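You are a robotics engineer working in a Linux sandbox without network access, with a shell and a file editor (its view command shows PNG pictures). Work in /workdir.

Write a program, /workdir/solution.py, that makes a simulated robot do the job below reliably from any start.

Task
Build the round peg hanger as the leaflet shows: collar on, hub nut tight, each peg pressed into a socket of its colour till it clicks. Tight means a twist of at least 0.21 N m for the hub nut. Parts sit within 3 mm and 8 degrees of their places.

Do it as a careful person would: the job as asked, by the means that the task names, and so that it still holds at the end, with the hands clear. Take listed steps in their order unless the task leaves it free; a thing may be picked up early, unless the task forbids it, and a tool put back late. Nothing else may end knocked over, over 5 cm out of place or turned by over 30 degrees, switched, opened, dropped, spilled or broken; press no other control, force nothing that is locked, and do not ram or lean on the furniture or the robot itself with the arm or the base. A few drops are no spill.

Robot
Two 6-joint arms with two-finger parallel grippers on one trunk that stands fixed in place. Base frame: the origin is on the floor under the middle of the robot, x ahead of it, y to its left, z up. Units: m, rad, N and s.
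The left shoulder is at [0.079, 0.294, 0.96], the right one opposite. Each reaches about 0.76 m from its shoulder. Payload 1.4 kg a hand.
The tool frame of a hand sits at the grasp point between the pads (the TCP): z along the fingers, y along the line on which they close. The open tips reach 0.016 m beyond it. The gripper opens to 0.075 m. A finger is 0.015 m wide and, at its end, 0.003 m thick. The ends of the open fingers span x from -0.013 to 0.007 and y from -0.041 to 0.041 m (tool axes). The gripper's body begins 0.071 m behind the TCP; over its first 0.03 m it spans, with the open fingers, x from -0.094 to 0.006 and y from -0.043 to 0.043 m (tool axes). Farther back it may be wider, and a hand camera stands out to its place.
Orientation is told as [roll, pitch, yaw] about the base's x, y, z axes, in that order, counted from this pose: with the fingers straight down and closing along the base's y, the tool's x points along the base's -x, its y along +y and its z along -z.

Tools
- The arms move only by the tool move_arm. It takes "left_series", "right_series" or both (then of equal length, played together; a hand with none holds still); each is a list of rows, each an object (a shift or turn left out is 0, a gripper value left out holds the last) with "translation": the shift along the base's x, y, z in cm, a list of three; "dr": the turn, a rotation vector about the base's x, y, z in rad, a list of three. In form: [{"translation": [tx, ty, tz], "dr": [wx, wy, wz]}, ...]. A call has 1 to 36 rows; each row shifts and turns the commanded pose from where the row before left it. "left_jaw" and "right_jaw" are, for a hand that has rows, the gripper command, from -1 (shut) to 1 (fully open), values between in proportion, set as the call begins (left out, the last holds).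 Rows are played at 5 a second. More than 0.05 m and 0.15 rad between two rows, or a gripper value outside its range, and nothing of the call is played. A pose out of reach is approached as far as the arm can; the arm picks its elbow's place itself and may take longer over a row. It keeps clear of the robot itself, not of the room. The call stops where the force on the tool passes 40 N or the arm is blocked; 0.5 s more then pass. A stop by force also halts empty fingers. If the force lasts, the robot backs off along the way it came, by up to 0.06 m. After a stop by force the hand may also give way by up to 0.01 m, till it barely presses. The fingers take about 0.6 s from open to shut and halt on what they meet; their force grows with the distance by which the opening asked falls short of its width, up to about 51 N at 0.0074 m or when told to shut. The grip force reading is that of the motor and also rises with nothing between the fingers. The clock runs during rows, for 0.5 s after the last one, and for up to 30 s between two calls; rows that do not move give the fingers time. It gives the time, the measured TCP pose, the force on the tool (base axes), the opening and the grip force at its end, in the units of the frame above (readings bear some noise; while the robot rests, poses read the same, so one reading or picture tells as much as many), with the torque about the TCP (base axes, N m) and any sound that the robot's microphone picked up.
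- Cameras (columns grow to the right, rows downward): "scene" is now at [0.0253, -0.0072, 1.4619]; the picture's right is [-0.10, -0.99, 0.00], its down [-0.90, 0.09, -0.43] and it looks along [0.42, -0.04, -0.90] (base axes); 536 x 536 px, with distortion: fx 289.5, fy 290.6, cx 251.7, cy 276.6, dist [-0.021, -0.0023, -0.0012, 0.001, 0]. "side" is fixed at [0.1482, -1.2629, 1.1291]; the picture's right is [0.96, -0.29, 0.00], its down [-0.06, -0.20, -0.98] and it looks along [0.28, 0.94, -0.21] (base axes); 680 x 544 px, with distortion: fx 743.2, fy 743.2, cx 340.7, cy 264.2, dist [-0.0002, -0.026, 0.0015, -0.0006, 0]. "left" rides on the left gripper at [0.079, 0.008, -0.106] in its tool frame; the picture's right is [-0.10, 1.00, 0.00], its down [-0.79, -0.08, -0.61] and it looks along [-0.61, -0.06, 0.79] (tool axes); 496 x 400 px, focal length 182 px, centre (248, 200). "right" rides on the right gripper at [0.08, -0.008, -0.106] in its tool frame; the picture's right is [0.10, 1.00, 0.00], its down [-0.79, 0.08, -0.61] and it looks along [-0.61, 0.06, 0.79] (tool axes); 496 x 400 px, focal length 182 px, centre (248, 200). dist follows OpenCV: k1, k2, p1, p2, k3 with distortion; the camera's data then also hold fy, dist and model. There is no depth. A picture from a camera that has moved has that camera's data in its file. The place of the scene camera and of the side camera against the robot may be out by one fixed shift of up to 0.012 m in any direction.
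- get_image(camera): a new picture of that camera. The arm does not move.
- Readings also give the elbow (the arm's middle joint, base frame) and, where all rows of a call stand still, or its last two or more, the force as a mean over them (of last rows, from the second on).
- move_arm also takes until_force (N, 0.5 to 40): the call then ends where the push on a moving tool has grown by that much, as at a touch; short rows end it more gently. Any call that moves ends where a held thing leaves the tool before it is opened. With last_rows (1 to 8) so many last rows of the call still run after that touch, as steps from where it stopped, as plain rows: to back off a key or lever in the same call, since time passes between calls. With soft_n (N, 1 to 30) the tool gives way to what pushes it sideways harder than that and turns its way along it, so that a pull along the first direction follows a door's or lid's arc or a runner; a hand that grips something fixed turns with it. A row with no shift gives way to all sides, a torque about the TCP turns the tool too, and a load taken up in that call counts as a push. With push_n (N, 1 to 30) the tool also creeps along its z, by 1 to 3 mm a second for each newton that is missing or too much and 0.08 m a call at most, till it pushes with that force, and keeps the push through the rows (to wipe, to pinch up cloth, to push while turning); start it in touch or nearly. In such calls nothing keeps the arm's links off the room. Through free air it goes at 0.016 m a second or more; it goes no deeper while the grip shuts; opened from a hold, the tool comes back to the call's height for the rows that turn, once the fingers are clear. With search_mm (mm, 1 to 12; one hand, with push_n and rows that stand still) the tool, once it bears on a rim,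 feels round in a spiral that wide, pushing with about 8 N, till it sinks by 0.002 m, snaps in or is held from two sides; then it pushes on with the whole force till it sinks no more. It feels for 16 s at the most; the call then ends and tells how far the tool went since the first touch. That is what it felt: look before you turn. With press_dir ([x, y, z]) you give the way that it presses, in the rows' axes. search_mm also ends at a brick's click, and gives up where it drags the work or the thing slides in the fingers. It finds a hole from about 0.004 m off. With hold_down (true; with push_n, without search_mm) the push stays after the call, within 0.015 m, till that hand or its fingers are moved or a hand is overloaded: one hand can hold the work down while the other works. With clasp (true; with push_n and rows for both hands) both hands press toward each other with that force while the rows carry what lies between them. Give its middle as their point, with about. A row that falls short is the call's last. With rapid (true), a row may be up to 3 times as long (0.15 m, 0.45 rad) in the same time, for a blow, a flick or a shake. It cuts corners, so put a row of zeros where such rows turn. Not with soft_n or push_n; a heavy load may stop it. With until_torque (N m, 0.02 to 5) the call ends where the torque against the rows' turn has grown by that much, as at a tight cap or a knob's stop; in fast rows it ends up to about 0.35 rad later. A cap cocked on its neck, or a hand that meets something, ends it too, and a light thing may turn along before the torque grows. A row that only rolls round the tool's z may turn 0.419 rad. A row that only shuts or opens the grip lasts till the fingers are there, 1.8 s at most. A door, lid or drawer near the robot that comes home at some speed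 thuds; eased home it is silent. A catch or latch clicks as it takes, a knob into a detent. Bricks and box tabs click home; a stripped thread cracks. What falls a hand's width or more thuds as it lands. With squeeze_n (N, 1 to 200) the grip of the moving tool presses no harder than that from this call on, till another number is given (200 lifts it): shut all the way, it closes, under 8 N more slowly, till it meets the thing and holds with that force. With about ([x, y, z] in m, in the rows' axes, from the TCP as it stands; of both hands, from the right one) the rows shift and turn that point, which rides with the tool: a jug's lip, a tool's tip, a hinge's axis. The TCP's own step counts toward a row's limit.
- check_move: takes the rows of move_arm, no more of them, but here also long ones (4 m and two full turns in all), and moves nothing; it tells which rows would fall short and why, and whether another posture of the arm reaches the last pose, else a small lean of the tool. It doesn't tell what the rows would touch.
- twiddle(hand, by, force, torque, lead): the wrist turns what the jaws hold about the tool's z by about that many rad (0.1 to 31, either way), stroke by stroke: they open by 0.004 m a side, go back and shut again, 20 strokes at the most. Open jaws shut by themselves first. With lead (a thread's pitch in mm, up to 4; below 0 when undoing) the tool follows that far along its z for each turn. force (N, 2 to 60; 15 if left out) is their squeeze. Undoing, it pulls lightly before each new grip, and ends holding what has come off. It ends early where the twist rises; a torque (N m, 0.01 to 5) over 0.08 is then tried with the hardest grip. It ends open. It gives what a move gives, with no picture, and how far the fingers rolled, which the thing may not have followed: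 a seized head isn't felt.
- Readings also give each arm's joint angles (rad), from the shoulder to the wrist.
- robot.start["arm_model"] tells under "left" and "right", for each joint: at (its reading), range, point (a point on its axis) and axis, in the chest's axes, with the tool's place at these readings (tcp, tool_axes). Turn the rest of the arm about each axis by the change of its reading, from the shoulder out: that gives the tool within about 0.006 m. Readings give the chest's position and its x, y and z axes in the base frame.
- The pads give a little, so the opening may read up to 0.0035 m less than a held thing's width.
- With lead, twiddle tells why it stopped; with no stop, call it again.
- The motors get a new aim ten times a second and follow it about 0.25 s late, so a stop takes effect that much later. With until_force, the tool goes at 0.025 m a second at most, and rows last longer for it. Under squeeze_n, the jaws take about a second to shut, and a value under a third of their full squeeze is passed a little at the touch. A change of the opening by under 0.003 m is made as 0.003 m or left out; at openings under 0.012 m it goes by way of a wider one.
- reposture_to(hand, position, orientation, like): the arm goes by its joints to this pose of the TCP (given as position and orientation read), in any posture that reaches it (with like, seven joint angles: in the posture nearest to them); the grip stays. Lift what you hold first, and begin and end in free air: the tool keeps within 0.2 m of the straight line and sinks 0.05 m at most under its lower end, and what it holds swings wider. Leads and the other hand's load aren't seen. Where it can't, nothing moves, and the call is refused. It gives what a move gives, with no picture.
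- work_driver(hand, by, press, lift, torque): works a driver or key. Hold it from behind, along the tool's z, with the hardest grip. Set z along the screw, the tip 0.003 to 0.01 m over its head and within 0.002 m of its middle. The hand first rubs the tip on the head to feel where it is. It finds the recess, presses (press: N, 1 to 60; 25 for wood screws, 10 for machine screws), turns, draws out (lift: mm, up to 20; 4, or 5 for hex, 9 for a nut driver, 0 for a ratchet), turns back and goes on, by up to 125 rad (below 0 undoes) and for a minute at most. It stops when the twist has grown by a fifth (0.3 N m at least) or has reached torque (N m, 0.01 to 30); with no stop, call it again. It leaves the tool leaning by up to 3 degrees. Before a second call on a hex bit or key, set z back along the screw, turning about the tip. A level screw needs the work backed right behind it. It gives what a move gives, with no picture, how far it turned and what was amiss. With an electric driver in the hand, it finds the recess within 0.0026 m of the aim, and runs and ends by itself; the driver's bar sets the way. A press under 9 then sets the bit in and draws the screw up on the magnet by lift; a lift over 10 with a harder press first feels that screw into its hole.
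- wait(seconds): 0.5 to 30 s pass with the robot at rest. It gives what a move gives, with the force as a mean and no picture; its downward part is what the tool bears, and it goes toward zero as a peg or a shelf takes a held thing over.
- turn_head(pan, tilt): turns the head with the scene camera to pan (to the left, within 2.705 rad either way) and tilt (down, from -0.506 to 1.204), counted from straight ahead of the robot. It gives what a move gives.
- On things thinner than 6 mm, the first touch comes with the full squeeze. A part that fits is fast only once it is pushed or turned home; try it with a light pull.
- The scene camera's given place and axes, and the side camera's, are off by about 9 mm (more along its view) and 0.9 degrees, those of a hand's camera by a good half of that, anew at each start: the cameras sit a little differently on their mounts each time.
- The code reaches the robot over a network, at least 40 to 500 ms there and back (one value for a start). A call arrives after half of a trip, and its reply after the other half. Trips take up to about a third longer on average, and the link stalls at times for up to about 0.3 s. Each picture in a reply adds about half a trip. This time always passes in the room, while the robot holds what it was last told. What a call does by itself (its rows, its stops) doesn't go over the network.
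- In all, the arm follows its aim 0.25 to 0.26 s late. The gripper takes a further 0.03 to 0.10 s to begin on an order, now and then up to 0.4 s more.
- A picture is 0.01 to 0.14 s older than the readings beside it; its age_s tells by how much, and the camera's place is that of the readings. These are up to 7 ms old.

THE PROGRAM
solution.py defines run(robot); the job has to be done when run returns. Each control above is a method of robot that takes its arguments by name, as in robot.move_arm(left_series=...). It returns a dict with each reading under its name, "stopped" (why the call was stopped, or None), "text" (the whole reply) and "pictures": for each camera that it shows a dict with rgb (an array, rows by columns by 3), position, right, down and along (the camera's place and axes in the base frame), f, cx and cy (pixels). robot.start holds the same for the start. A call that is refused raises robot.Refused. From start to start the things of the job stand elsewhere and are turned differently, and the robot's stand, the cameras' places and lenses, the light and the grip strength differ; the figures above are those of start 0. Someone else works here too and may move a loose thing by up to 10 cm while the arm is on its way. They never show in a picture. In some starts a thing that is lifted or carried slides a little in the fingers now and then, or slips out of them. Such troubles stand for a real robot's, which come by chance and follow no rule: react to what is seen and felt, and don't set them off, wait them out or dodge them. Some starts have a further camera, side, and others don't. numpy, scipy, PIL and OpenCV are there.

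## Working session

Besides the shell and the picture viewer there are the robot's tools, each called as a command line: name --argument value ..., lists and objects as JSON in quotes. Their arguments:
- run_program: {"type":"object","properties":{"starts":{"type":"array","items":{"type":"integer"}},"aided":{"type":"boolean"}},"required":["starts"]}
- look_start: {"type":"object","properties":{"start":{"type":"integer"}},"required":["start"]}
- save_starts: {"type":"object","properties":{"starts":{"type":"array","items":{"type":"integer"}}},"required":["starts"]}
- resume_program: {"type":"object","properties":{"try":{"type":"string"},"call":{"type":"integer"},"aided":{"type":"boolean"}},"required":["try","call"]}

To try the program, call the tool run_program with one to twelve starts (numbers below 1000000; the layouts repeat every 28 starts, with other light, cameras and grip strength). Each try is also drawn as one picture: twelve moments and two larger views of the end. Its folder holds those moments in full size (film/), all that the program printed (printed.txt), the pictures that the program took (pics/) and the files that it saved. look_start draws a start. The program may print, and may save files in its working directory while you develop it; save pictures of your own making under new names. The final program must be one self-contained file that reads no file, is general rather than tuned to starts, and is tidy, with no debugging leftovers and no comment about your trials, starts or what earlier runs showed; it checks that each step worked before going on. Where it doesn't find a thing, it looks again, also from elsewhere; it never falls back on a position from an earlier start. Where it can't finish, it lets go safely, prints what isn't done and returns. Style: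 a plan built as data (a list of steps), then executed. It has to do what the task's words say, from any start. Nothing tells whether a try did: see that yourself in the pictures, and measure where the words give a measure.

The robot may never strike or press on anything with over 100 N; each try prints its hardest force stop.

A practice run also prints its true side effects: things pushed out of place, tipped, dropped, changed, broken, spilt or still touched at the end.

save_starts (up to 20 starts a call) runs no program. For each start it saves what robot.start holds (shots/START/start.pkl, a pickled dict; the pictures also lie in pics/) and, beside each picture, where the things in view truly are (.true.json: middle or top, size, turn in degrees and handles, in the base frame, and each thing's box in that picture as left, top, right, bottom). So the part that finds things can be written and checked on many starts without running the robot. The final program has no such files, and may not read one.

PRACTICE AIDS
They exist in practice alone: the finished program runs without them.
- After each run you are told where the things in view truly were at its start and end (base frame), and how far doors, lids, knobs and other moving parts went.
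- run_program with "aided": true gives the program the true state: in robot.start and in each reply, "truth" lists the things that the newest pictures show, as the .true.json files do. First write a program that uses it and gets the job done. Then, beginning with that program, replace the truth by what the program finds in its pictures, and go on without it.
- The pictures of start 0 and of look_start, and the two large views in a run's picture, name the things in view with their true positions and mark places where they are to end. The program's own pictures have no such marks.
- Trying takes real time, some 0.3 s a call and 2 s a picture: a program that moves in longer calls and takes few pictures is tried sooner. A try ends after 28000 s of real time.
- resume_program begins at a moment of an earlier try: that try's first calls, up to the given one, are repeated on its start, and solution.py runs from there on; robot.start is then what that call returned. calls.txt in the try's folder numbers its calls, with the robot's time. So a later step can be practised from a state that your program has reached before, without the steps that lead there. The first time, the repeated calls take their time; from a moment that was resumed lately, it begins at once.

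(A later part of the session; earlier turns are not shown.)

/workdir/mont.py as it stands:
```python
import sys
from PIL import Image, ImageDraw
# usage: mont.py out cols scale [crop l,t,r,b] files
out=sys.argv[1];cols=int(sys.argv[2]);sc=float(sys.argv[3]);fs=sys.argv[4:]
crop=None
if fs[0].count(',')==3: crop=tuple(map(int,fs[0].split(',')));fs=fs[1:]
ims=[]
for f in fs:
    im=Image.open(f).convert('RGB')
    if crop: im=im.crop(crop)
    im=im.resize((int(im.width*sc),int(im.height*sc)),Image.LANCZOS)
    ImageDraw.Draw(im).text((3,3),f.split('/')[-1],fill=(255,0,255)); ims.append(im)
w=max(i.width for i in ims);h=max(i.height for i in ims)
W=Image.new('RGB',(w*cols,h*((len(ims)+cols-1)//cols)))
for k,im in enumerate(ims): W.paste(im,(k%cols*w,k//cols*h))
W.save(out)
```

```bash
cd /workdir; mkdir -p dev; cat > dev/kin.py <<'E'
import numpy as np
from scipy.spatial.transform import Rotation as Rot
DOWN = np.diag([-1.0, 1.0, -1.0])
SIDE = {'left': 1.0, 'right': -1.0}
UPPER, FORE, FORE_BEND = 0.264, np.hypot(0.245, 0.06), np.arctan2(0.06, 0.245)
WRIST = 0.074
TOOL = np.array([0.044, 0.0, 0.1663])
LOW = np.array([-2.58, -1.536, 0.24, -1.536, -1.536, -2.059])
HIGH = np.array([2.58, 2.059, 3.054, 1.536, 1.536, 2.059])
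def rx(a):
    c, s = np.cos(a), np.sin(a); return np.array([[1, 0, 0], [0, c, -s], [0, s, c]])
def ry(a):
    c, s = np.cos(a), np.sin(a); return np.array([[c, 0, s], [0, 1, 0], [-s, 0, c]])
def rz(a):
    c, s = np.cos(a), np.sin(a); return np.array([[c, -s, 0], [s, c, 0], [0, 0, 1]])
def rotvec(R): return Rot.from_matrix(R).as_rotvec()
def rotmat(w): return Rot.from_rotvec(w).as_matrix()
def pose(R, p):
    T = np.eye(4); T[:3, :3] = R; T[:3, 3] = p; return T
def inv(T): return pose(T[:3, :3].T, -T[:3, :3].T @ T[:3, 3])
def apply(T, P): return np.asarray(P) @ T[:3, :3].T + T[:3, 3]
def tool(p, yaw=0.0, tilt=0.0): return pose(rz(yaw) @ ry(-tilt) @ DOWN, p)
def joints(r, hand):
    q = r[hand + '_joint angles']; s = SIDE[hand]
    return np.array([-s * q[0], q[1], q[3], q[4], s * (q[5] - np.pi / 2), s * q[6]])
def read_pose(r, hand):
    return pose(Rot.from_euler('xyz', r[hand + '_orientation']).as_matrix() @ DOWN, r[hand + '_position'])
def chain(hand, a):
    A = rz(a[0]); base = np.array([0.06, 0.3 * SIDE[hand], 0.96])
    sh = base + A @ [0.02, 0, 0]
    el = sh + A @ ry(a[1]) @ [0, 0, UPPER]
    j4 = el + A @ ry(a[1] + a[2] - FORE_BEND) @ [0, 0, FORE]
    B = A @ ry(a[1] + a[2] + a[3] - np.pi)
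    w = j4 + B @ [0, 0, -WRIST]
    C = B @ rx(a[4]); R = C @ rz(a[5]) @ DOWN
    pts = np.array([base, sh, el, j4, w, w]); y = A[:, 1]
    return pose(R, w + R @ TOOL), pts, np.array([A[:, 2], y, y, y, B[:, 0], C[:, 2]])
def fk(hand, a): return chain(hand, a)[0]
def jac(hand, a):
    T, pts, ax = chain(hand, a)
    return np.vstack([np.cross(ax, T[:3, 3] - pts).T, ax.T])
def ik(hand, T):
    R = T[:3, :3]; w = T[:3, 3] - R @ TOOL - [0.06, 0.3 * SIDE[hand], 0.96]
    a1 = np.arctan2(w[1], w[0]); M = rz(-a1) @ R @ DOWN
    a5 = np.arcsin(np.clip(-M[1, 2], -1, 1)); p = np.arctan2(M[0, 2], M[2, 2]); a6 = np.arctan2(M[1, 0], M[1, 1])
    r = np.hypot(w[0], w[1]) - 0.02 + WRIST * np.sin(p); z = w[2] + WRIST * np.cos(p)
    c = (r * r + z * z - UPPER ** 2 - FORE ** 2) / (2 * UPPER * FORE)
    if abs(c) > 1: return None
    e = np.arccos(c); a2 = np.arctan2(r, z) - np.arctan2(FORE * np.sin(e), UPPER + FORE * c)
    a3 = e + FORE_BEND
    return np.array([a1, a2, a3, p + np.pi - a2 - a3, a5, a6])
E
cat > dev/x.py <<'E'
import pickle
class X:
    def __init__(s,robot):
        s.robot=robot; s.r=robot.start; s.log=[]; s.cmd={h:read_pose(s.r,h) for h in SIDE}
    def rows(s,h,Ts):
        rows=[];c=s.cmd[h]
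        for T in Ts:
            rows.append({'translation':list((T[:3,3]-c[:3,3])*100),'dr':list(rotvec(T[:3,:3]@c[:3,:3].T))}); c=T
        s.cmd[h]=c
        return rows
    def play(s,h,Ts,tag='',jaw=None,**k):
        if jaw is not None: k[h+'_jaw']=jaw
        rows=s.rows(h,Ts)
        for i in range(0,len(rows),36):
            s.r=r=s.robot.move_arm(**{h+'_series':rows[i:i+36]},**k)
        s.log.append(('move',tag,h,s.cmd[h].copy(),r))
        for key in r:
            if 'reach' in key: print('!!',r[key])
        if r['stopped']: print('STOP',r['stopped'])
        return r
    def go(s,h,T,tag='',still=2,step=0.03,**k):
        c=s.cmd[h]; d=T[:3,3]-c[:3,3]; w=rotvec(T[:3,:3]@c[:3,:3].T)
        n=int(max(np.linalg.norm(d)/step,np.linalg.norm(w)/0.12))+1
        return s.play(h,[pose(rotmat(w*i/n)@c[:3,:3],c[:3,3]+d*i/n) for i in range(1,n+1)]+[T]*still,tag,**k)
    def pic(s,c,tag=''):
        p=s.robot.get_image(camera=c)
        s.log.append(('pic',tag,c,p['pictures'][c],s.r,p.get('truth')))
        return p['pictures'][c]
    def save(s): pickle.dump(s.log,open('log.pkl','wb'))
E
cat > dev/e2.py <<'E'
def run(robot):
    np.set_printoptions(precision=4,suppress=True,linewidth=200)
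    x=X(robot); h='left'
    # leaflet
    x.go('right',tool([0.25,-0.35,0.96]))
    for y,z,xx in ((0.0,0.87,0.54),(-0.06,0.87,0.55),(-0.15,0.87,0.55),(-0.15,0.93,0.59),(-0.05,0.93,0.59),(0.05,0.93,0.59)):
        T=tool([xx,y,z],-0.2,0.9); print(ik(h,T))
        x.go(h,T); x.pic(h,'leaf')
    T=tool([0.36,0.15,0.90],-0.3,0.3); x.go(h,T)
    a=ik(h,T)
    for j in range(6):
        for d in (0.06,0,-0.005,-0.01,-0.015,-0.02,-0.03,-0.04,-0.06,0,0.01,0.02,0):
            b=a.copy(); b[j]+=d
            r=x.play(h,[fk(h,b)]*3,'joint')
            print(j,d,joints(r,h)-b,r[h+'_wrist_force'],r[h+'_ft_torque'])
    x.save()
E
cat dev/kin.py dev/x.py dev/e2.py > solution.py
```

```text
(no output)
```

run_program --starts '[14]'

```text
start 14: the program ran to its end; ended at 131 s after 92 calls; force stops 0; side effects: none; picture: runs/005_start14/film.png
truly, at the start (base frame, m): hub collar middle [0.215, 0.125, 0.756], turned 95.0 degrees; hub nut middle [0.288, -0.439, 0.752], turned -163.0 degrees; hanger peg middle [0.265, 0.172, 0.785], turned -90.0 degrees; hanger peg middle [0.265, -0.327, 0.785], turned -90.0 degrees; hanger peg middle [0.345, 0.282, 0.785], turned -90.0 degrees; hanger peg middle [0.265, 0.227, 0.785], turned -90.0 degrees; hanger peg middle [0.265, -0.382, 0.785], turned -90.0 degrees; hanger peg middle [0.345, 0.172, 0.785], turned -90.0 degrees; hanger peg middle [0.265, 0.282, 0.785], turned -90.0 degrees; hanger peg middle [0.265, -0.272, 0.785], turned -90.0 degrees; hanger peg middle [0.345, -0.327, 0.785], turned -90.0 degrees; hanger peg middle [0.345, 0.227, 0.785], turned -90.0 degrees; hanger peg middle [0.345, -0.382, 0.785], turned -90.0 degrees; hanger peg middle [0.345, -0.272, 0.785], turned -90.0 degrees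; large hanger peg middle [0.425, 0.172, 0.792], turned -90.0 degrees; large hanger peg middle [0.425, 0.227, 0.792], turned -90.0 degrees
truly, at the end (base frame, m): hub collar middle [0.215, 0.125, 0.756], turned 95.0 degrees; hub nut middle [0.288, -0.439, 0.752], turned -163.0 degrees; hanger peg middle [0.265, 0.172, 0.785], turned -90.0 degrees; hanger peg middle [0.265, -0.327, 0.785], turned -90.0 degrees; hanger peg middle [0.345, 0.282, 0.785], turned -90.0 degrees; hanger peg middle [0.265, 0.227, 0.785], turned -90.0 degrees; hanger peg middle [0.265, -0.382, 0.785], turned -90.0 degrees; hanger peg middle [0.345, 0.172, 0.785], turned -90.0 degrees; hanger peg middle [0.265, 0.282, 0.785], turned -90.0 degrees; hanger peg middle [0.265, -0.272, 0.785], turned -90.0 degrees; hanger peg middle [0.345, -0.327, 0.785], turned -90.0 degrees; hanger peg middle [0.345, 0.227, 0.785], turned -90.0 degrees; hanger peg middle [0.345, -0.382, 0.785], turned -90.0 degrees; hanger peg middle [0.345, -0.272, 0.785], turned -90.0 degrees; large hanger peg middle [0.425, 0.172, 0.792], turned -90.0 degrees; large hanger peg middle [0.425, 0.227, 0.792], turned -90.0 degrees
 [0.8, -0.3, -0.2] [0.0, 0.02, 0.03]
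4 0.06 [-0.0618 -0.0277  0.2987 -0.2606  0.006   0.0582] [-1.1, 1.0, -1.3] [-0.03, 0.04, -0.03]
4 0 [-0.0638 -0.0277  0.2987 -0.2606  0.026   0.0582] [-0.8, -0.2, 0.4] [0.03, -0.02, 0.03]
4 -0.005 [-0.0618 -0.0277  0.2987 -0.2606  0.022   0.0582] [-1.2, 1.4, -0.8] [0.07, 0.01, -0.01]
4 -0.01 [-0.0638 -0.0277  0.2987 -0.2606  0.027   0.0602] [-1.6, 1.5, -0.2] [0.06, -0.02, -0.03]
4 -0.015 [-0.0598 -0.0277  0.2987 -0.2606  0.023   0.0602] [-0.7, -0.6, -1.0] [0.07, -0.03, -0.02]
4 -0.02 [-0.0638 -0.0277  0.2987 -0.2606  0.028   0.0602] [0.2, -0.1, 0.3] [0.09, -0.03, 0.02]
4 -0.03 [-0.0618 -0.0277  0.2967 -0.2606  0.028   0.0582] [-2.0, 0.3, -0.5] [0.06, -0.04, 0.01]
4 -0.04 [-0.0598 -0.0277  0.2967 -0.2606  0.024   0.0582] [-1.3, 1.3, 0.4] [0.02, -0.01, -0.01]
4 -0.06 [-0.0618 -0.0277  0.2967 -0.2626  0.027   0.0582] [-0.8, 0.1, 0.2] [0.09, 0.0, 0.04]
4 0 [-0.0618 -0.0277  0.2967 -0.2646  0.01    0.0582] [1.1, 0.0, -0.4] [-0.03, 0.03, -0.03]
4 0.01 [-0.0598 -0.0277  0.2967 -0.2646  0.007   0.0582] [0.6, -1.1, -0.5] [-0.02, 0.08, 0.02]
4 0.02 [-0.0638 -0.0277  0.2967 -0.2646  0.013   0.0582] [0.2, -0.7, -1.4] [-0.07, 0.04, -0.01]
4 0 [-0.0618 -0.0277  0.2987 -0.2646  0.019   0.0582] [0.7, -1.0, 0.1] [0.04, 0.02, 0.01]
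5 0.06 [-0.0618 -0.0277  0.2967 -0.2646  0.021   0.0542] [0.6, -0.7, 0.0] [0.05, -0.02, -0.03]
5 0 [-0.0598 -0.0277  0.2967 -0.2646  0.017   0.0622] [-0.4, 0.3, -0.7] [0.03, -0.02, 0.02]
5 -0.005 [-0.0618 -0.0277  0.2967 -0.2676  0.019   0.0632] [-0.2, 1.0, -1.0] [0.01, 0.04, 0.04]
5 -0.01 [-0.0618 -0.0277  0.2967 -0.2696  0.019   0.0682] [0.7, 0.5, 0.6] [0.02, 0.03, 0.04]
5 -0.015 [-0.0598 -0.0277  0.2967 -0.2696  0.017   0.0642] [0.3, -0.1, 0.8] [-0.02, -0.02, 0.05]
5 -0.02 [-0.0598 -0.0277  0.2967 -0.2696  0.017   0.0692] [0.6, 0.0, -0.6] [0.05, -0.05, 0.07]
5 -0.03 [-0.0598 -0.0277  0.2967 -0.2696  0.019   0.0642] [-0.1, 0.0, -0.2] [-0.04, -0.02, 0.09]
5 -0.04 [-0.0598 -0.0277  0.2967 -0.2696  0.017   0.0652] [-0.2, 0.1, 0.0] [-0.01, 0.03, 0.06]
5 -0.06 [-0.0618 -0.0277  0.2967 -0.2696  0.019   0.0662] [-0.4, -0.4, -0.9] [-0.03, -0.01, 0.04]
5 0 [-0.0618 -0.0277  0.2967 -0.2696  0.019   0.0482] [1.7, -0.6, 0.2] [0.02, -0.03, -0.07]
5 0.01 [-0.0598 -0.0277  0.2967 -0.2696  0.017   0.0482] [0.2, -0.6, 0.3] [0.04, 0.02, -0.03]
5 0.02 [-0.0598 -0.0277  0.2987 -0.2696  0.017   0.0502] [2.4, -1.2, 0.0] [0.06, 0.0, -0.06]
5 0 [-0.0598 -0.0277  0.2987 -0.2696  0.017   0.0652] [-0.1, -1.0, -0.4] [0.0, -0.02, 0.06]
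```

```bash
cd /workdir; cat runs/005*/printed.txt; python3 mont.py v/a.png 3 1.3 runs/005*/pics/0*[1-9]_left.png runs/005*/pics/0[1-9]0_left.png
```

```text
[-0.6354  0.6862  1.5658  0.0377  0.3367  0.2814]
[-0.7175  0.8632  1.2449  0.2027  0.3979  0.3401]
None
None
!! row 1 (row 1: the arm is stretched; short by 0.025 m and 0.0 rad)
[-0.6549  0.9412  0.8643  0.4889  0.3513  0.2951]
[-0.4912  0.6655  1.3557  0.2415  0.2268  0.1842]
0 0.06 [-0.0568 -0.0257  0.2937 -0.2666  0.021   0.0562] [2.7, -1.7, -0.6] [0.06, 0.01, 0.04]
0 0 [-0.0568 -0.0257  0.2937 -0.2666  0.015   0.0552] [0.3, 0.4, -0.9] [-0.01, -0.03, 0.01]
0 -0.005 [-0.0588 -0.0257  0.2937 -0.2666  0.015   0.0562] [0.0, 1.5, -1.5] [-0.02, -0.01, -0.03]
0 -0.01 [-0.0568 -0.0257  0.2937 -0.2666  0.015   0.0562] [-1.2, 0.8, 0.4] [-0.03, -0.02, 0.0]
0 -0.015 [-0.0588 -0.0257  0.2937 -0.2666  0.015   0.0582] [0.1, 1.6, 0.3] [0.0, -0.02, -0.04]
0 -0.02 [-0.0608 -0.0257  0.2937 -0.2666  0.015   0.0582] [-0.4, 1.1, 0.6] [-0.01, 0.02, -0.02]
0 -0.03 [-0.0618 -0.0257  0.2937 -0.2666  0.015   0.0602] [-0.4, 1.3, -0.6] [-0.03, 0.04, -0.01]
0 -0.04 [-0.0598 -0.0257  0.2937 -0.2666  0.015   0.0602] [-1.0, 2.0, -0.1] [0.0, 0.01, 0.02]
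0 -0.06 [-0.0648 -0.0257  0.2937 -0.2666  0.015   0.0632] [-1.3, 2.0, 0.1] [-0.04, -0.02, -0.04]
0 0 [-0.0688 -0.0257  0.2937 -0.2666  0.015   0.0632] [0.5, -1.0, 0.5] [0.01, 0.01, 0.02]
0 0.01 [-0.0648 -0.0257  0.2937 -0.2666  0.015   0.0632] [2.0, -1.7, 0.5] [-0.01, -0.01, 0.01]
0 0.02 [-0.0638 -0.0257  0.2937 -0.2666  0.015   0.0622] [0.6, -2.2, -0.4] [0.02, 0.01, 0.03]
0 0 [-0.0598 -0.0257  0.2937 -0.2666  0.015   0.0622] [1.4, 0.0, 0.0] [0.01, -0.01, 0.0]
1 0.06 [-0.0598 -0.0197  0.2937 -0.2696  0.015   0.0582] [-2.7, 1.6, 1.4] [0.03, 0.02, 0.0]
1 0 [-0.0598 -0.0207  0.2947 -0.2716  0.015   0.0582] [3.6, -1.8, -0.3] [-0.03, 0.0, 0.0]
1 -0.005 [-0.0598 -0.0187  0.2947 -0.2666  0.015   0.0582] [1.5, -0.2, -2.0] [-0.04, -0.01, 0.02]
1 -0.01 [-0.0618 -0.0197  0.2947 -0.2666  0.017   0.0582] [2.7, -0.4, -1.4] [0.0, 0.01, -0.06]
1 -0.015 [-0.0618 -0.0147  0.2947 -0.2666  0.017   0.0582] [1.3, -0.3, -2.2] [-0.04, -0.03, -0.03]
1 -0.02 [-0.0618 -0.0237  0.2967 -0.2666  0.017   0.0582] [1.8, -1.5, -1.6] [0.01, 0.02, 0.0]
1 -0.03 [-0.0618 -0.0257  0.2967 -0.2666  0.019   0.0582] [3.4, -2.0, -0.1] [-0.03, -0.01, -0.05]
1 -0.04 [-0.0618 -0.0277  0.2967 -0.2646  0.019   0.0582] [3.8, -2.4, -0.6] [-0.04, 0.01, 0.0]
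1 -0.06 [-0.0598 -0.0357  0.2997 -0.2626  0.019   0.0582] [3.1, -1.6, -0.6] [0.01, 0.0, -0.01]
1 0 [-0.0578 -0.0377  0.2997 -0.2626  0.017   0.0582] [-1.1, 0.9, 1.1] [0.07, 0.04, 0.02]
1 0.01 [-0.0578 -0.0377  0.2997 -0.2676  0.017   0.0582] [-1.5, 1.1, 0.6] [0.05, 0.05, 0.02]
1 0.02 [-0.0598 -0.0337  0.2997 -0.2676  0.017   0.0582] [-2.2, 1.2, 1.0] [0.05, 0.0, 0.02]
1 0 [-0.0598 -0.0207  0.2997 -0.2696  0.019   0.0582] [1.6, -1.8, -1.1] [0.05, 0.01, -0.01]
2 0.06 [-0.0598 -0.0207  0.2787 -0.2676  0.015   0.0582] [-0.4, -0.2, 1.3] [0.06, 0.02, -0.01]
2 0 [-0.0598 -0.0227  0.3107 -0.2676  0.015   0.0582] [-0.2, 0.3, -3.3] [-0.01, 0.03, 0.02]
2 -0.005 [-0.0578 -0.0227  0.3037 -0.2676  0.015   0.0582] [0.1, -1.1, -2.3] [-0.02, -0.01, 0.03]
2 -0.01 [-0.0578 -0.0227  0.3047 -0.2666  0.015   0.0582] [1.2, -1.1, -0.2] [0.02, 0.0, 0.02]
2 -0.015 [-0.0598 -0.0227  0.3047 -0.2666  0.015   0.0582] [1.3, -0.1, -2.4] [-0.02, -0.04, 0.05]
2 -0.02 [-0.0578 -0.0227  0.3077 -0.2666  0.015   0.0582] [0.2, 0.0, -2.0] [-0.01, -0.01, -0.01]
2 -0.03 [-0.0618 -0.0257  0.3097 -0.2666  0.015   0.0602] [-0.3, 0.5, -2.5] [-0.04, 0.02, -0.02]
2 -0.04 [-0.0578 -0.0277  0.3137 -0.2666  0.015   0.0582] [-0.6, -0.6, -2.6] [-0.01, -0.01, 0.03]
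2 -0.06 [-0.0598 -0.0327  0.3167 -0.2646  0.017   0.0602] [-1.3, -0.3, -3.1] [-0.07, -0.04, 0.01]
2 0 [-0.0618 -0.0327  0.2947 -0.2666  0.017   0.0602] [2.0, -1.3, 0.6] [0.03, 0.06, 0.01]
2 0.01 [-0.0618 -0.0307  0.2917 -0.2676  0.017   0.0602] [-0.5, 1.6, 1.5] [0.03, 0.0, -0.02]
2 0.02 [-0.0618 -0.0277  0.2837 -0.2696  0.017   0.0602] [-0.4, 0.1, 1.5] [-0.02, -0.03, -0.04]
2 0 [-0.0618 -0.0277  0.3037 -0.2676  0.017   0.0582] [-1.5, 0.8, 0.2] [0.01, 0.05, 0.02]
3 0.06 [-0.0618 -0.0277  0.3037 -0.2776  0.017   0.0582] [-0.7, 0.5, -1.9] [-0.04, -0.04, -0.01]
3 0 [-0.0618 -0.0277  0.3017 -0.2606  0.017   0.0582] [-0.6, 0.5, -0.2] [0.03, 0.01, 0.01]
3 -0.005 [-0.0598 -0.0277  0.3017 -0.2616  0.015   0.0582] [-0.7, -1.4, 0.4] [0.03, 0.08, 0.0]
3 -0.01 [-0.0598 -0.0277  0.2997 -0.2566  0.017   0.0602] [-0.6, 0.9, -1.1] [0.03, 0.03, -0.02]
3 -0.015 [-0.0578 -0.0277  0.2997 -0.2566  0.015   0.0602] [-1.3, 1.3, -0.3] [0.02, 0.05, 0.05]
3 -0.02 [-0.0578 -0.0277  0.2997 -0.2566  0.015   0.0602] [-1.9, 1.3, -0.2] [0.01, 0.04, 0.03]
3 -0.03 [-0.0598 -0.0277  0.2997 -0.2606  0.017   0.0582] [0.4, -0.8, -0.1] [0.03, 0.06, 0.02]
3 -0.04 [-0.0578 -0.0277  0.2997 -0.2546  0.015   0.0582] [-0.9, 0.4, -0.7] [0.03, 0.04, -0.01]
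3 -0.06 [-0.0618 -0.0277  0.2987 -0.2566  0.017   0.0582] [-1.0, 0.5, -0.7] [0.01, 0.08, -0.02]
3 0 [-0.0618 -0.0277  0.2987 -0.2666  0.017   0.0582] [-1.2, 1.1, -0.5] [-0.04, -0.01, -0.01]
3 0.01 [-0.0618 -0.0277  0.2987 -0.2766  0.017   0.0582] [1.4, -0.6, -1.0] [0.01, -0.01, -0.01]
3 0.02 [-0.0618 -0.0277  0.2987 -0.2746  0.015   0.0582] [-1.0, 0.9, -0.2] [0.01, -0.09, 0.0]
3 0 [-0.0618 -0.0277  0.2987 -0.2606  0.017   0.0582] [0.8, -0.3, -0.2] [0.0, 0.02, 0.03]
4 0.06 [-0.0618 -0.0277  0.2987 -0.2606  0.006   0.0582] [-1.1, 1.0, -1.3] [-0.03, 0.04, -0.03]
4 0 [-0.0638 -0.0277  0.2987 -0.2606  0.026   0.0582] [-0.8, -0.2, 0.4] [0.03, -0.02, 0.03]
4 -0.005 [-0.0618 -0.0277  0.2987 -0.2606  0.022   0.0582] [-1.2, 1.4, -0.8] [0.07, 0.01, -0.01]
4 -0.01 [-0.0638 -0.0277  0.2987 -0.2606  0.027   0.0602] [-1.6, 1.5, -0.2] [0.06, -0.02, -0.03]
4 -0.015 [-0.0598 -0.0277  0.2987 -0.2606  0.023   0.0602] [-0.7, -0.6, -1.0] [0.07, -0.03, -0.02]
4 -0.02 [-0.0638 -0.0277  0.2987 -0.2606  0.028   0.0602] [0.2, -0.1, 0.3] [0.09, -0.03, 0.02]
4 -0.03 [-0.0618 -0.0277  0.2967 -0.2606  0.028   0.0582] [-2.0, 0.3, -0.5] [0.06, -0.04, 0.01]
4 -0.04 [-0.0598 -0.0277  0.2967 -0.2606  0.024   0.0582] [-1.3, 1.3, 0.4] [0.02, -0.01, -0.01]
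4 -0.06 [-0.0618 -0.0277  0.2967 -0.2626  0.027   0.0582] [-0.8, 0.1, 0.2] [0.09, 0.0, 0.04]
4 0 [-0.0618 -0.0277  0.2967 -0.2646  0.01    0.0582] [1.1, 0.0, -0.4] [-0.03, 0.03, -0.03]
4 0.01 [-0.0598 -0.0277  0.2967 -0.2646  0.007   0.0582] [0.6, -1.1, -0.5] [-0.02, 0.08, 0.02]
4 0.02 [-0.0638 -0.0277  0.2967 -0.2646  0.013   0.0582] [0.2, -0.7, -1.4] [-0.07, 0.04, -0.01]
4 0 [-0.0618 -0.0277  0.2987 -0.2646  0.019   0.0582] [0.7, -1.0, 0.1] [0.04, 0.02, 0.01]
5 0.06 [-0.0618 -0.0277  0.2967 -0.2646  0.021   0.0542] [0.6, -0.7, 0.0] [0.05, -0.02, -0.03]
5 0 [-0.0598 -0.0277  0.2967 -0.2646  0.017   0.0622] [-0.4, 0.3, -0.7] [0.03, -0.02, 0.02]
5 -0.005 [-0.0618 -0.0277  0.2967 -0.2676  0.019   0.0632] [-0.2, 1.0, -1.0] [0.01, 0.04, 0.04]
5 -0.01 [-0.0618 -0.0277  0.2967 -0.2696  0.019   0.0682] [0.7, 0.5, 0.6] [0.02, 0.03, 0.04]
5 -0.015 [-0.0598 -0.0277  0.2967 -0.2696  0.017   0.0642] [0.3, -0.1, 0.8] [-0.02, -0.02, 0.05]
5 -0.02 [-0.0598 -0.0277  0.2967 -0.2696  0.017   0.0692] [0.6, 0.0, -0.6] [0.05, -0.05, 0.07]
5 -0.03 [-0.0598 -0.0277  0.2967 -0.2696  0.019   0.0642] [-0.1, 0.0, -0.2] [-0.04, -0.02, 0.09]
5 -0.04 [-0.0598 -0.0277  0.2967 -0.2696  0.017   0.0652] [-0.2, 0.1, 0.0] [-0.01, 0.03, 0.06]
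5 -0.06 [-0.0618 -0.0277  0.2967 -0.2696  0.019   0.0662] [-0.4, -0.4, -0.9] [-0.03, -0.01, 0.04]
5 0 [-0.0618 -0.0277  0.2967 -0.2696  0.019   0.0482] [1.7, -0.6, 0.2] [0.02, -0.03, -0.07]
5 0.01 [-0.0598 -0.0277  0.2967 -0.2696  0.017   0.0482] [0.2, -0.6, 0.3] [0.04, 0.02, -0.03]
5 0.02 [-0.0598 -0.0277  0.2987 -0.2696  0.017   0.0502] [2.4, -1.2, 0.0] [0.06, 0.0, -0.06]
5 0 [-0.0598 -0.0277  0.2987 -0.2696  0.017   0.0652] [-0.1, -1.0, -0.4] [0.0, -0.02, 0.06]Traceback (most recent call last):
  File "/workdir/mont.py", line 9, in <module>
    im=Image.open(f).convert('RGB')
       ~~~~~~~~~~^^^
    fp = builtins.open(filename, "rb")
FileNotFoundError: [Errno 2] No such file or directory: 'runs/005*/pics/0[1-9]0_left.png'
```

View /workdir/v/a.png

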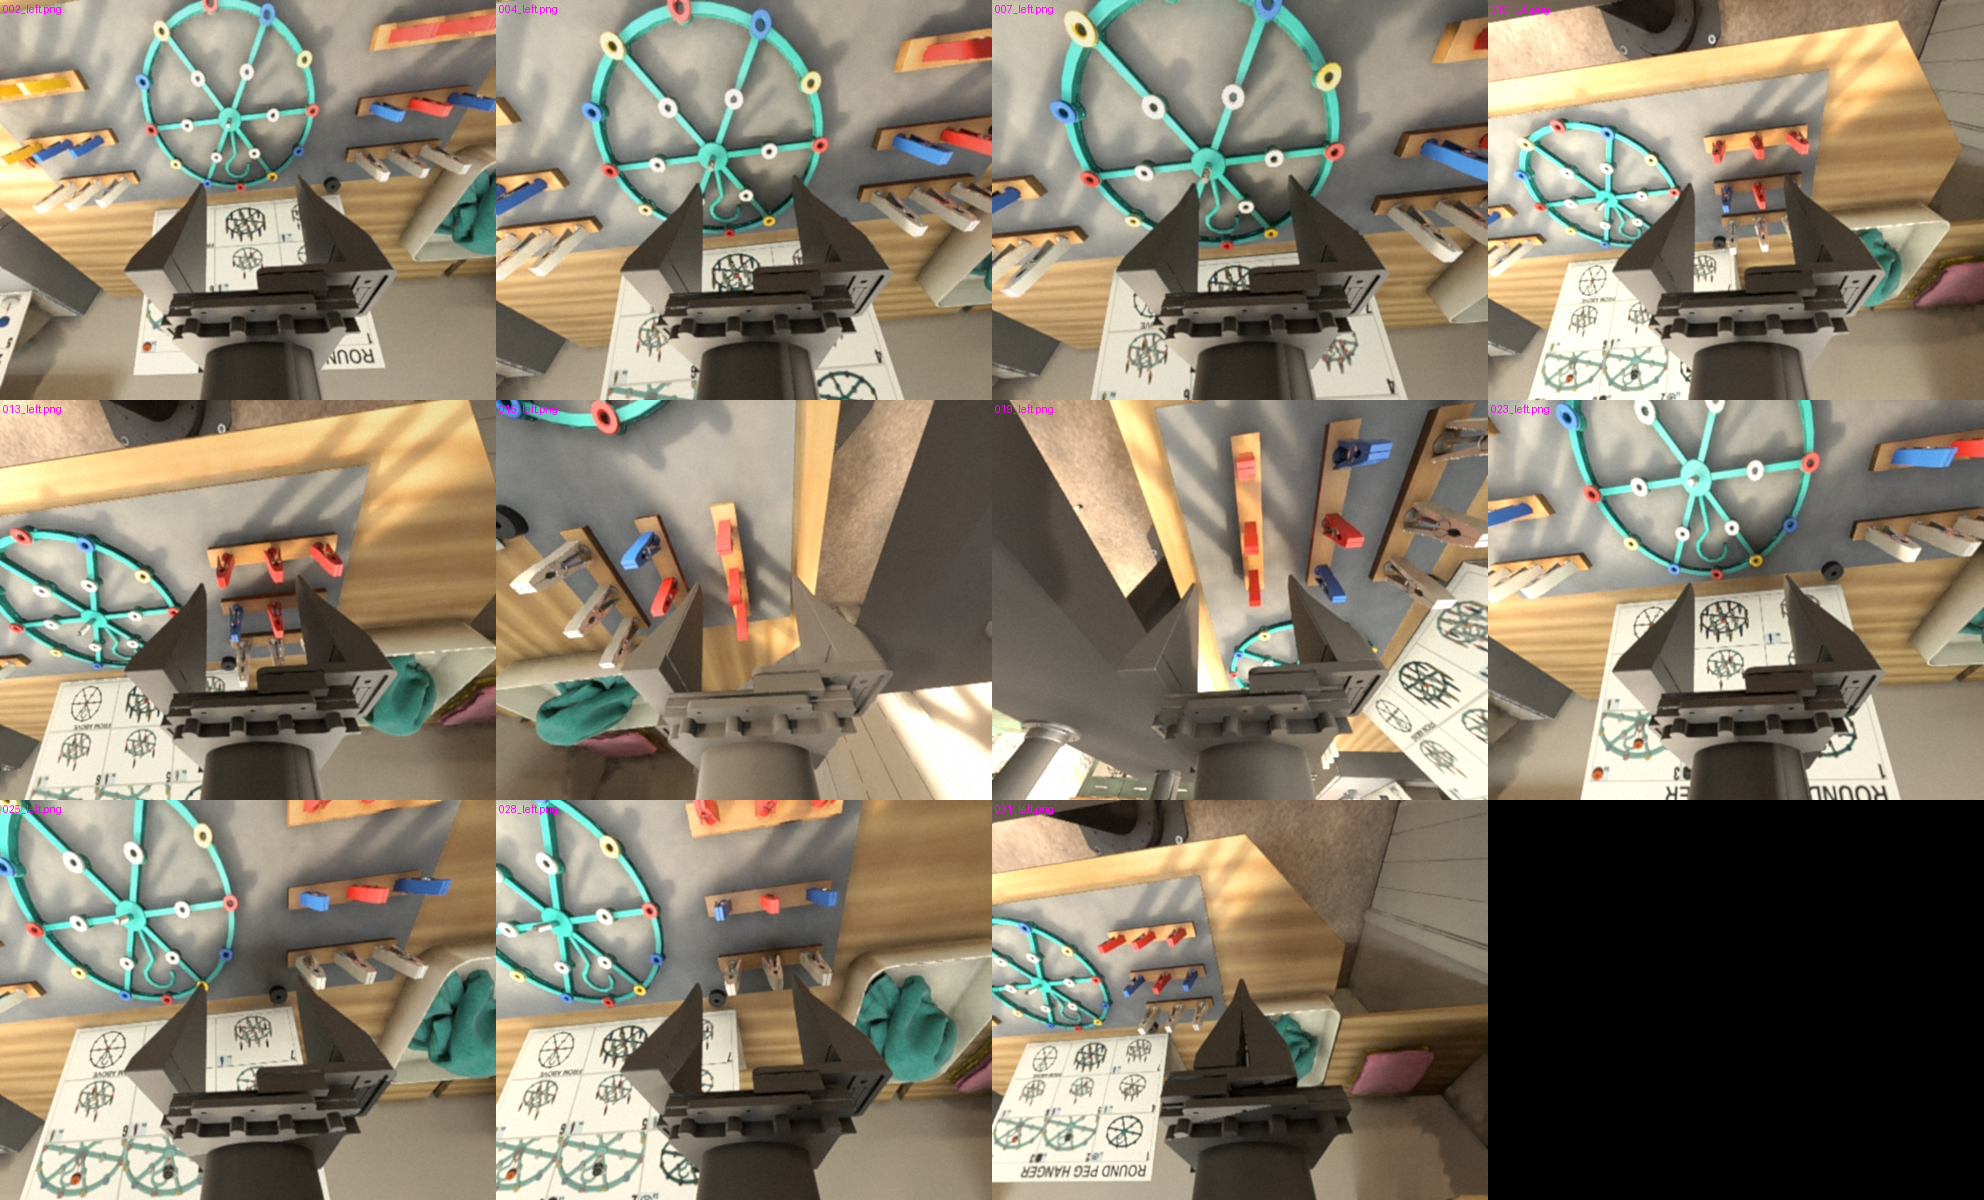

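```bash
cd /workdir; ls runs/005*/pics/*_left.png; python3 mont.py v/a.png 3 1.3 48,0,448,290 $(ls runs/005*/pics/*_left.png | tail -6)
```

```text
runs/005_start14/pics/000_left.png
runs/005_start14/pics/004_left.png
runs/005_start14/pics/006_left.png
runs/005_start14/pics/008_left.png
runs/005_start14/pics/011_left.png
runs/005_start14/pics/013_left.png
runs/005_start14/pics/016_left.png
```

View /workdir/v/a.png

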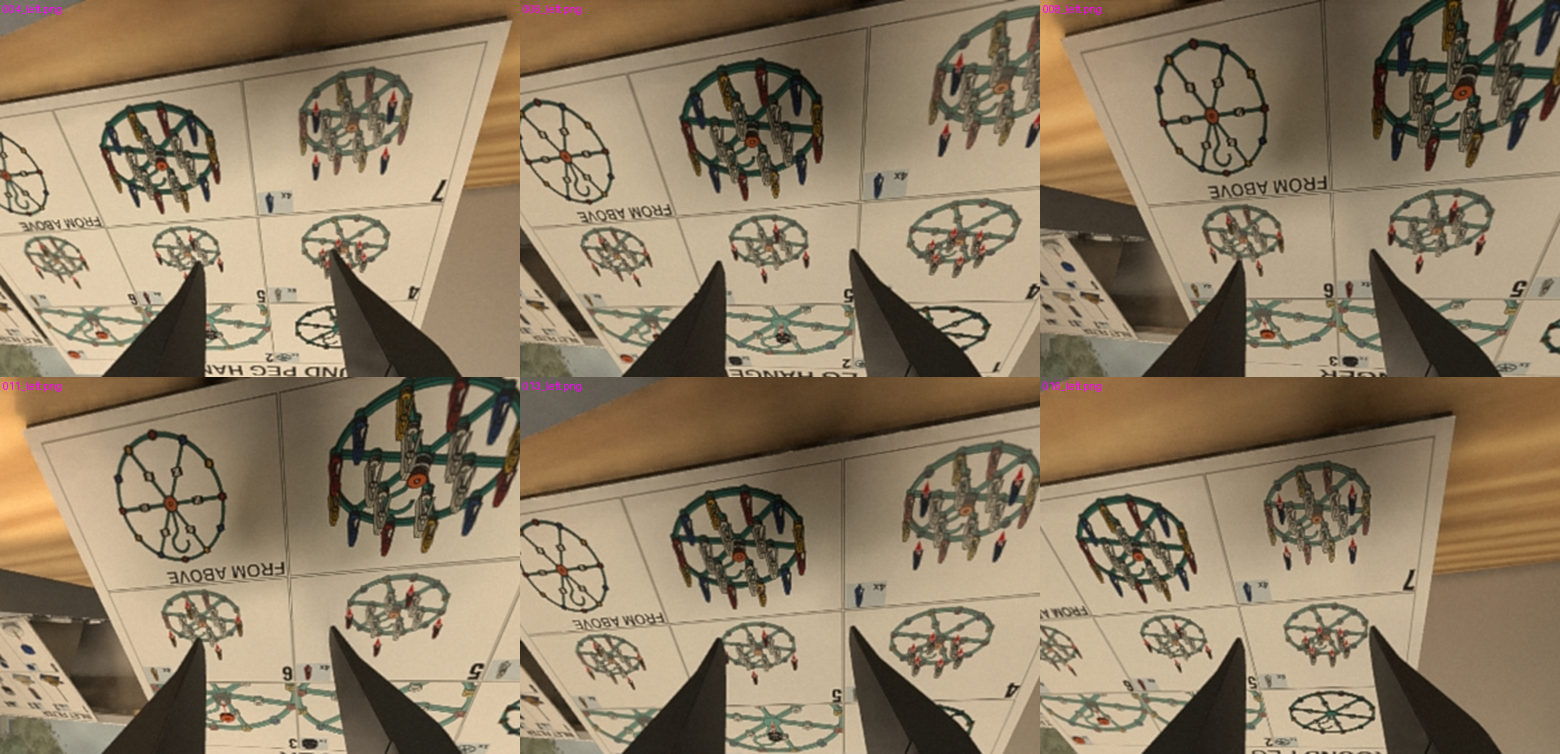

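```bash
cd /workdir; python3 -c "
from PIL import Image
a=Image.open('runs/005_start14/pics/011_left.png').crop((120,25,240,160)).rotate(180).resize((720,810),Image.LANCZOS)
b=Image.open('runs/005_start14/pics/006_left.png').crop((160,30,295,165)).rotate(180).resize((810,810),Image.LANCZOS)
W=Image.new('RGB',(1530,810));W.paste(a,(0,0));W.paste(b,(720,0));W=W.point(lambda v:min(255,int(v*1.6)));W.save('v/a.png')"
```

```text
(no output)
```

View /workdir/v/a.png

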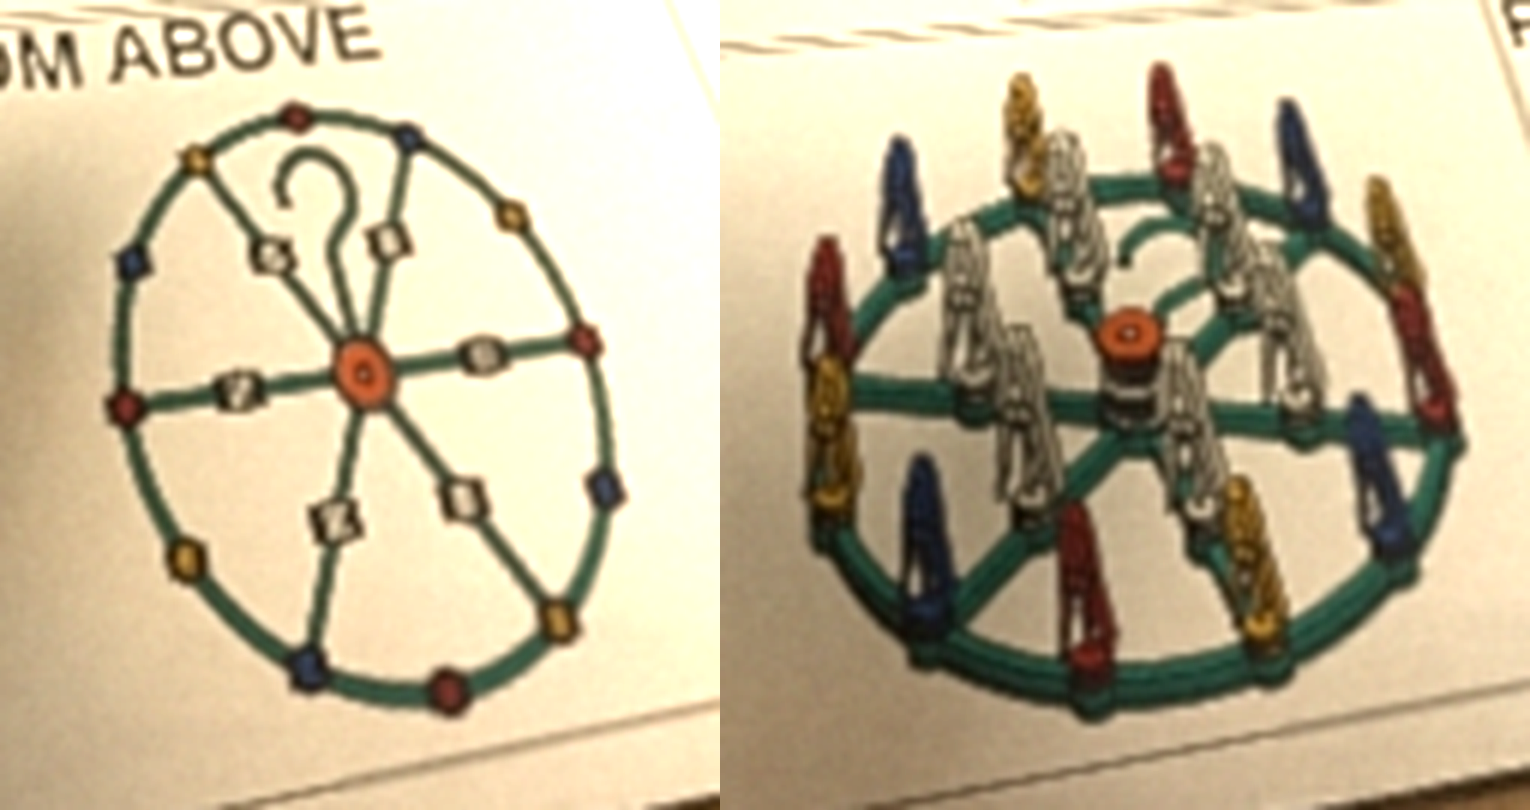

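```bash
cd /workdir
cat > dev/e3.py <<'E'
def run(robot):
    np.set_printoptions(precision=4,suppress=True,linewidth=200)
    x=X(robot); c=np.array([0.345,-0.05,0]); d=np.radians
    def go(h,p,yaw,tilt,**k):
        T=tool(c+p,d(yaw),d(tilt)); a=ik(h,T)
        if a is None or (a<LOW).any() or (a>HIGH).any(): print('skip',h,p,yaw,tilt,a); return False
        x.go(h,T,**k); return True
    # gripper seen by the other hand
    go('left',[0.05,0.10,0.93],0,0); go('right',[0.05,-0.10,0.97],80,55); x.pic('right','grip'); x.pic('side','grip')
    go('left',[0.05,0.10,0.93],-80,0); x.pic('right','grip'); x.pic('side','grip')
    go('left',[0.05,0.10,0.93],-80,0,jaw=-0.6); x.pic('right','grip'); x.pic('side','grip')
    go('left',[0.05,0.10,0.93],0,0); go('left',[0.05,0.10,0.93],70,0); x.pic('right','grip'); x.pic('side','grip')
    go('left',[0.05,0.10,0.93],0,0,jaw=1); go('right',[-0.02,-0.3,0.95],0,0)
    for p,yaw,tilt in (([0.0,0.0,0.88],0,0),([0.06,0.0,0.83],0,0),([0.05,0.0,0.83],0,30),([0.06,0.0,0.83],0,55),([0.0,-0.05,0.84],-90,30),
                       ([0.0,0.25,0.92],-45,10),([0.1,0.25,0.88],0,20),([0.03,0.25,0.88],0,40),([0.15,0.25,0.88],0,40),([0.0,0.2,0.9],-90,30),([0.08,0.2,0.88],-90,40),([0.0,0.25,0.92],0,10)):
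        if go('left',p,yaw,tilt): x.pic('left','work')
    # push on the rim with shut fingers
    go('left',[0.0,0.15,0.88],0,0,jaw=-1); go('left',[-0.03,0.15,0.80],0,0)
    r=x.play('left',[tool(c+[-0.03,0.15,z]) for z in np.arange(0.795,0.745,-0.005)],until_force=8); print(r['text'][:330])
    x.pic('left','touch')
    r=robot.move_arm(left_series=[{'translation':[0,0,0.6]}]); print(r['left_position'],r['left_wrist_force'])
    r=robot.move_arm(left_series=[{'translation':[0,-0.5,0]}]*12,until_force=15); print(r['text'][:330]); x.pic('left','push'); x.pic('scene','push')
    r=robot.move_arm(left_series=[{'translation':[0,1,0]}]+[{'translation':[0,0,3]}]*4); x.pic('scene','push')
    x.save()
E
cat dev/kin.py dev/x.py dev/e3.py > solution.py
```

```text
(no output)
```

run_program --starts '[42]'

```text
start 42: the program ran to its end; ended at 75 s after 50 calls; force stops 0; side effects: none; picture: runs/006_start42/film.png
truly, at the start (base frame, m): hub collar middle [0.215, 0.125, 0.756], turned 95.0 degrees; hub nut middle [0.288, -0.439, 0.752], turned -163.0 degrees; hanger peg middle [0.265, 0.172, 0.785], turned -90.0 degrees; hanger peg middle [0.265, -0.327, 0.785], turned -90.0 degrees; hanger peg middle [0.345, 0.282, 0.785], turned -90.0 degrees; hanger peg middle [0.265, 0.227, 0.785], turned -90.0 degrees; hanger peg middle [0.265, -0.382, 0.785], turned -90.0 degrees; hanger peg middle [0.345, 0.172, 0.785], turned -90.0 degrees; hanger peg middle [0.265, 0.282, 0.785], turned -90.0 degrees; hanger peg middle [0.265, -0.272, 0.785], turned -90.0 degrees; hanger peg middle [0.345, -0.327, 0.785], turned -90.0 degrees; hanger peg middle [0.345, 0.227, 0.785], turned -90.0 degrees; hanger peg middle [0.345, -0.382, 0.785], turned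 -90.0 degrees; hanger peg middle [0.345, -0.272, 0.785], turned -90.0 degrees; large hanger peg middle [0.425, 0.172, 0.792], turned -90.0 degrees; large hanger peg middle [0.425, 0.227, 0.792], turned -90.0 degrees
truly, at the end (base frame, m): hub collar middle [0.215, 0.125, 0.756], turned 95.0 degrees; hub nut middle [0.288, -0.439, 0.752], turned -163.0 degrees; hanger peg middle [0.265, 0.172, 0.785], turned -90.0 degrees; hanger peg middle [0.265, -0.327, 0.785], turned -90.0 degrees; hanger peg middle [0.345, 0.282, 0.785], turned -90.0 degrees; hanger peg middle [0.265, 0.227, 0.785], turned -90.0 degrees; hanger peg middle [0.265, -0.382, 0.785], turned -90.0 degrees; hanger peg middle [0.345, 0.172, 0.785], turned -90.0 degrees; hanger peg middle [0.265, 0.282, 0.785], turned -90.0 degrees; hanger peg middle [0.265, -0.272, 0.785], turned -90.0 degrees; hanger peg middle [0.345, -0.327, 0.785], turned -90.0 degrees; hanger peg middle [0.345, 0.227, 0.785], turned -90.0 degrees; hanger peg middle [0.345, -0.382, 0.785], turned -90.0 degrees; hanger peg middle [0.345, -0.272, 0.785], turned -90.0 degrees; large hanger peg middle [0.425, 0.172, 0.792], turned -90.0 degrees; large hanger peg middle [0.425, 0.227, 0.792], turned -90.0 degrees
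STOP stopped in row 11 (left hand): the force on the tool changed by as much as was asked; the commanded pose now lies on the row's line, as far along as the tool got
t: 68.0
left_position: [0.3194, 0.1009, 0.7639]
left_orientation: [0.0, -0.011, -0.003]
left_wrist_force: [1.2, 0.2, 0.9]
left_ft_torque: [0.05, 0.05, -0.03]
left_width: 0.0
left_grip_force: 42.2
left_joint angles: [0.585, 0.625, 0.0, 1.923, 0.585, 1.576, 0.579]
left_elbow: [0.2049, 0.2041, 1.174]
right_position: [0.3246, -0.348
[0.3172, 0.1023, 0.7647] [-0.2, 0.9, -1.6]
t: 72.2
left_position: [0.3169, 0.0552, 0.7733]
left_orientation: [0.043, -0.004, -0.009]
left_wrist_force: [-3.7, 6.3, 3.1]
left_ft_torque: [0.03, -0.07, 0.0]
left_width: 0.0
left_grip_force: 42.7
left_joint angles: [0.698, 0.702, 0.0, 1.738, 0.728, 1.606, 0.691]
left_elbow: [0.2061, 0.178, 1.162]
right_position: [0.3246, -0.34
```

```bash
cd /workdir; ls runs/006*/pics/*.png | xargs -n1 basename | tr '\n' ' '; python3 - <<'E'
import pickle,glob
from PIL import Image
L=pickle.load(open(glob.glob('runs/006*/log.pkl')[0],'rb'))
g=[e for e in L if e[0]=='pic' and e[1]=='grip']
W=Image.new('RGB',(4*496,400+400))
for i,e in enumerate(g):
    im=Image.fromarray(e[3]['rgb'])
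    if e[2]=='right': W.paste(im.rotate(180),(i//2*496,0))
    else: W.paste(im.crop((60,0,556,400)),(i//2*496,400))
W.save('v/a.png')
E
```

```text
000_left.png 000_right.png 000_scene.png 000_side.png 004_right.png 005_side.png 007_right.png 008_side.png 011_right.png 012_side.png 016_right.png 017_side.png 022_left.png 024_left.png 027_left.png 029_left.png 032_left.png 034_left.png 037_left.png 039_left.png 041_left.png 044_left.png 046_left.png 049_left.png 054_left.png 057_left.png 058_scene.png 060_scene.png 
```

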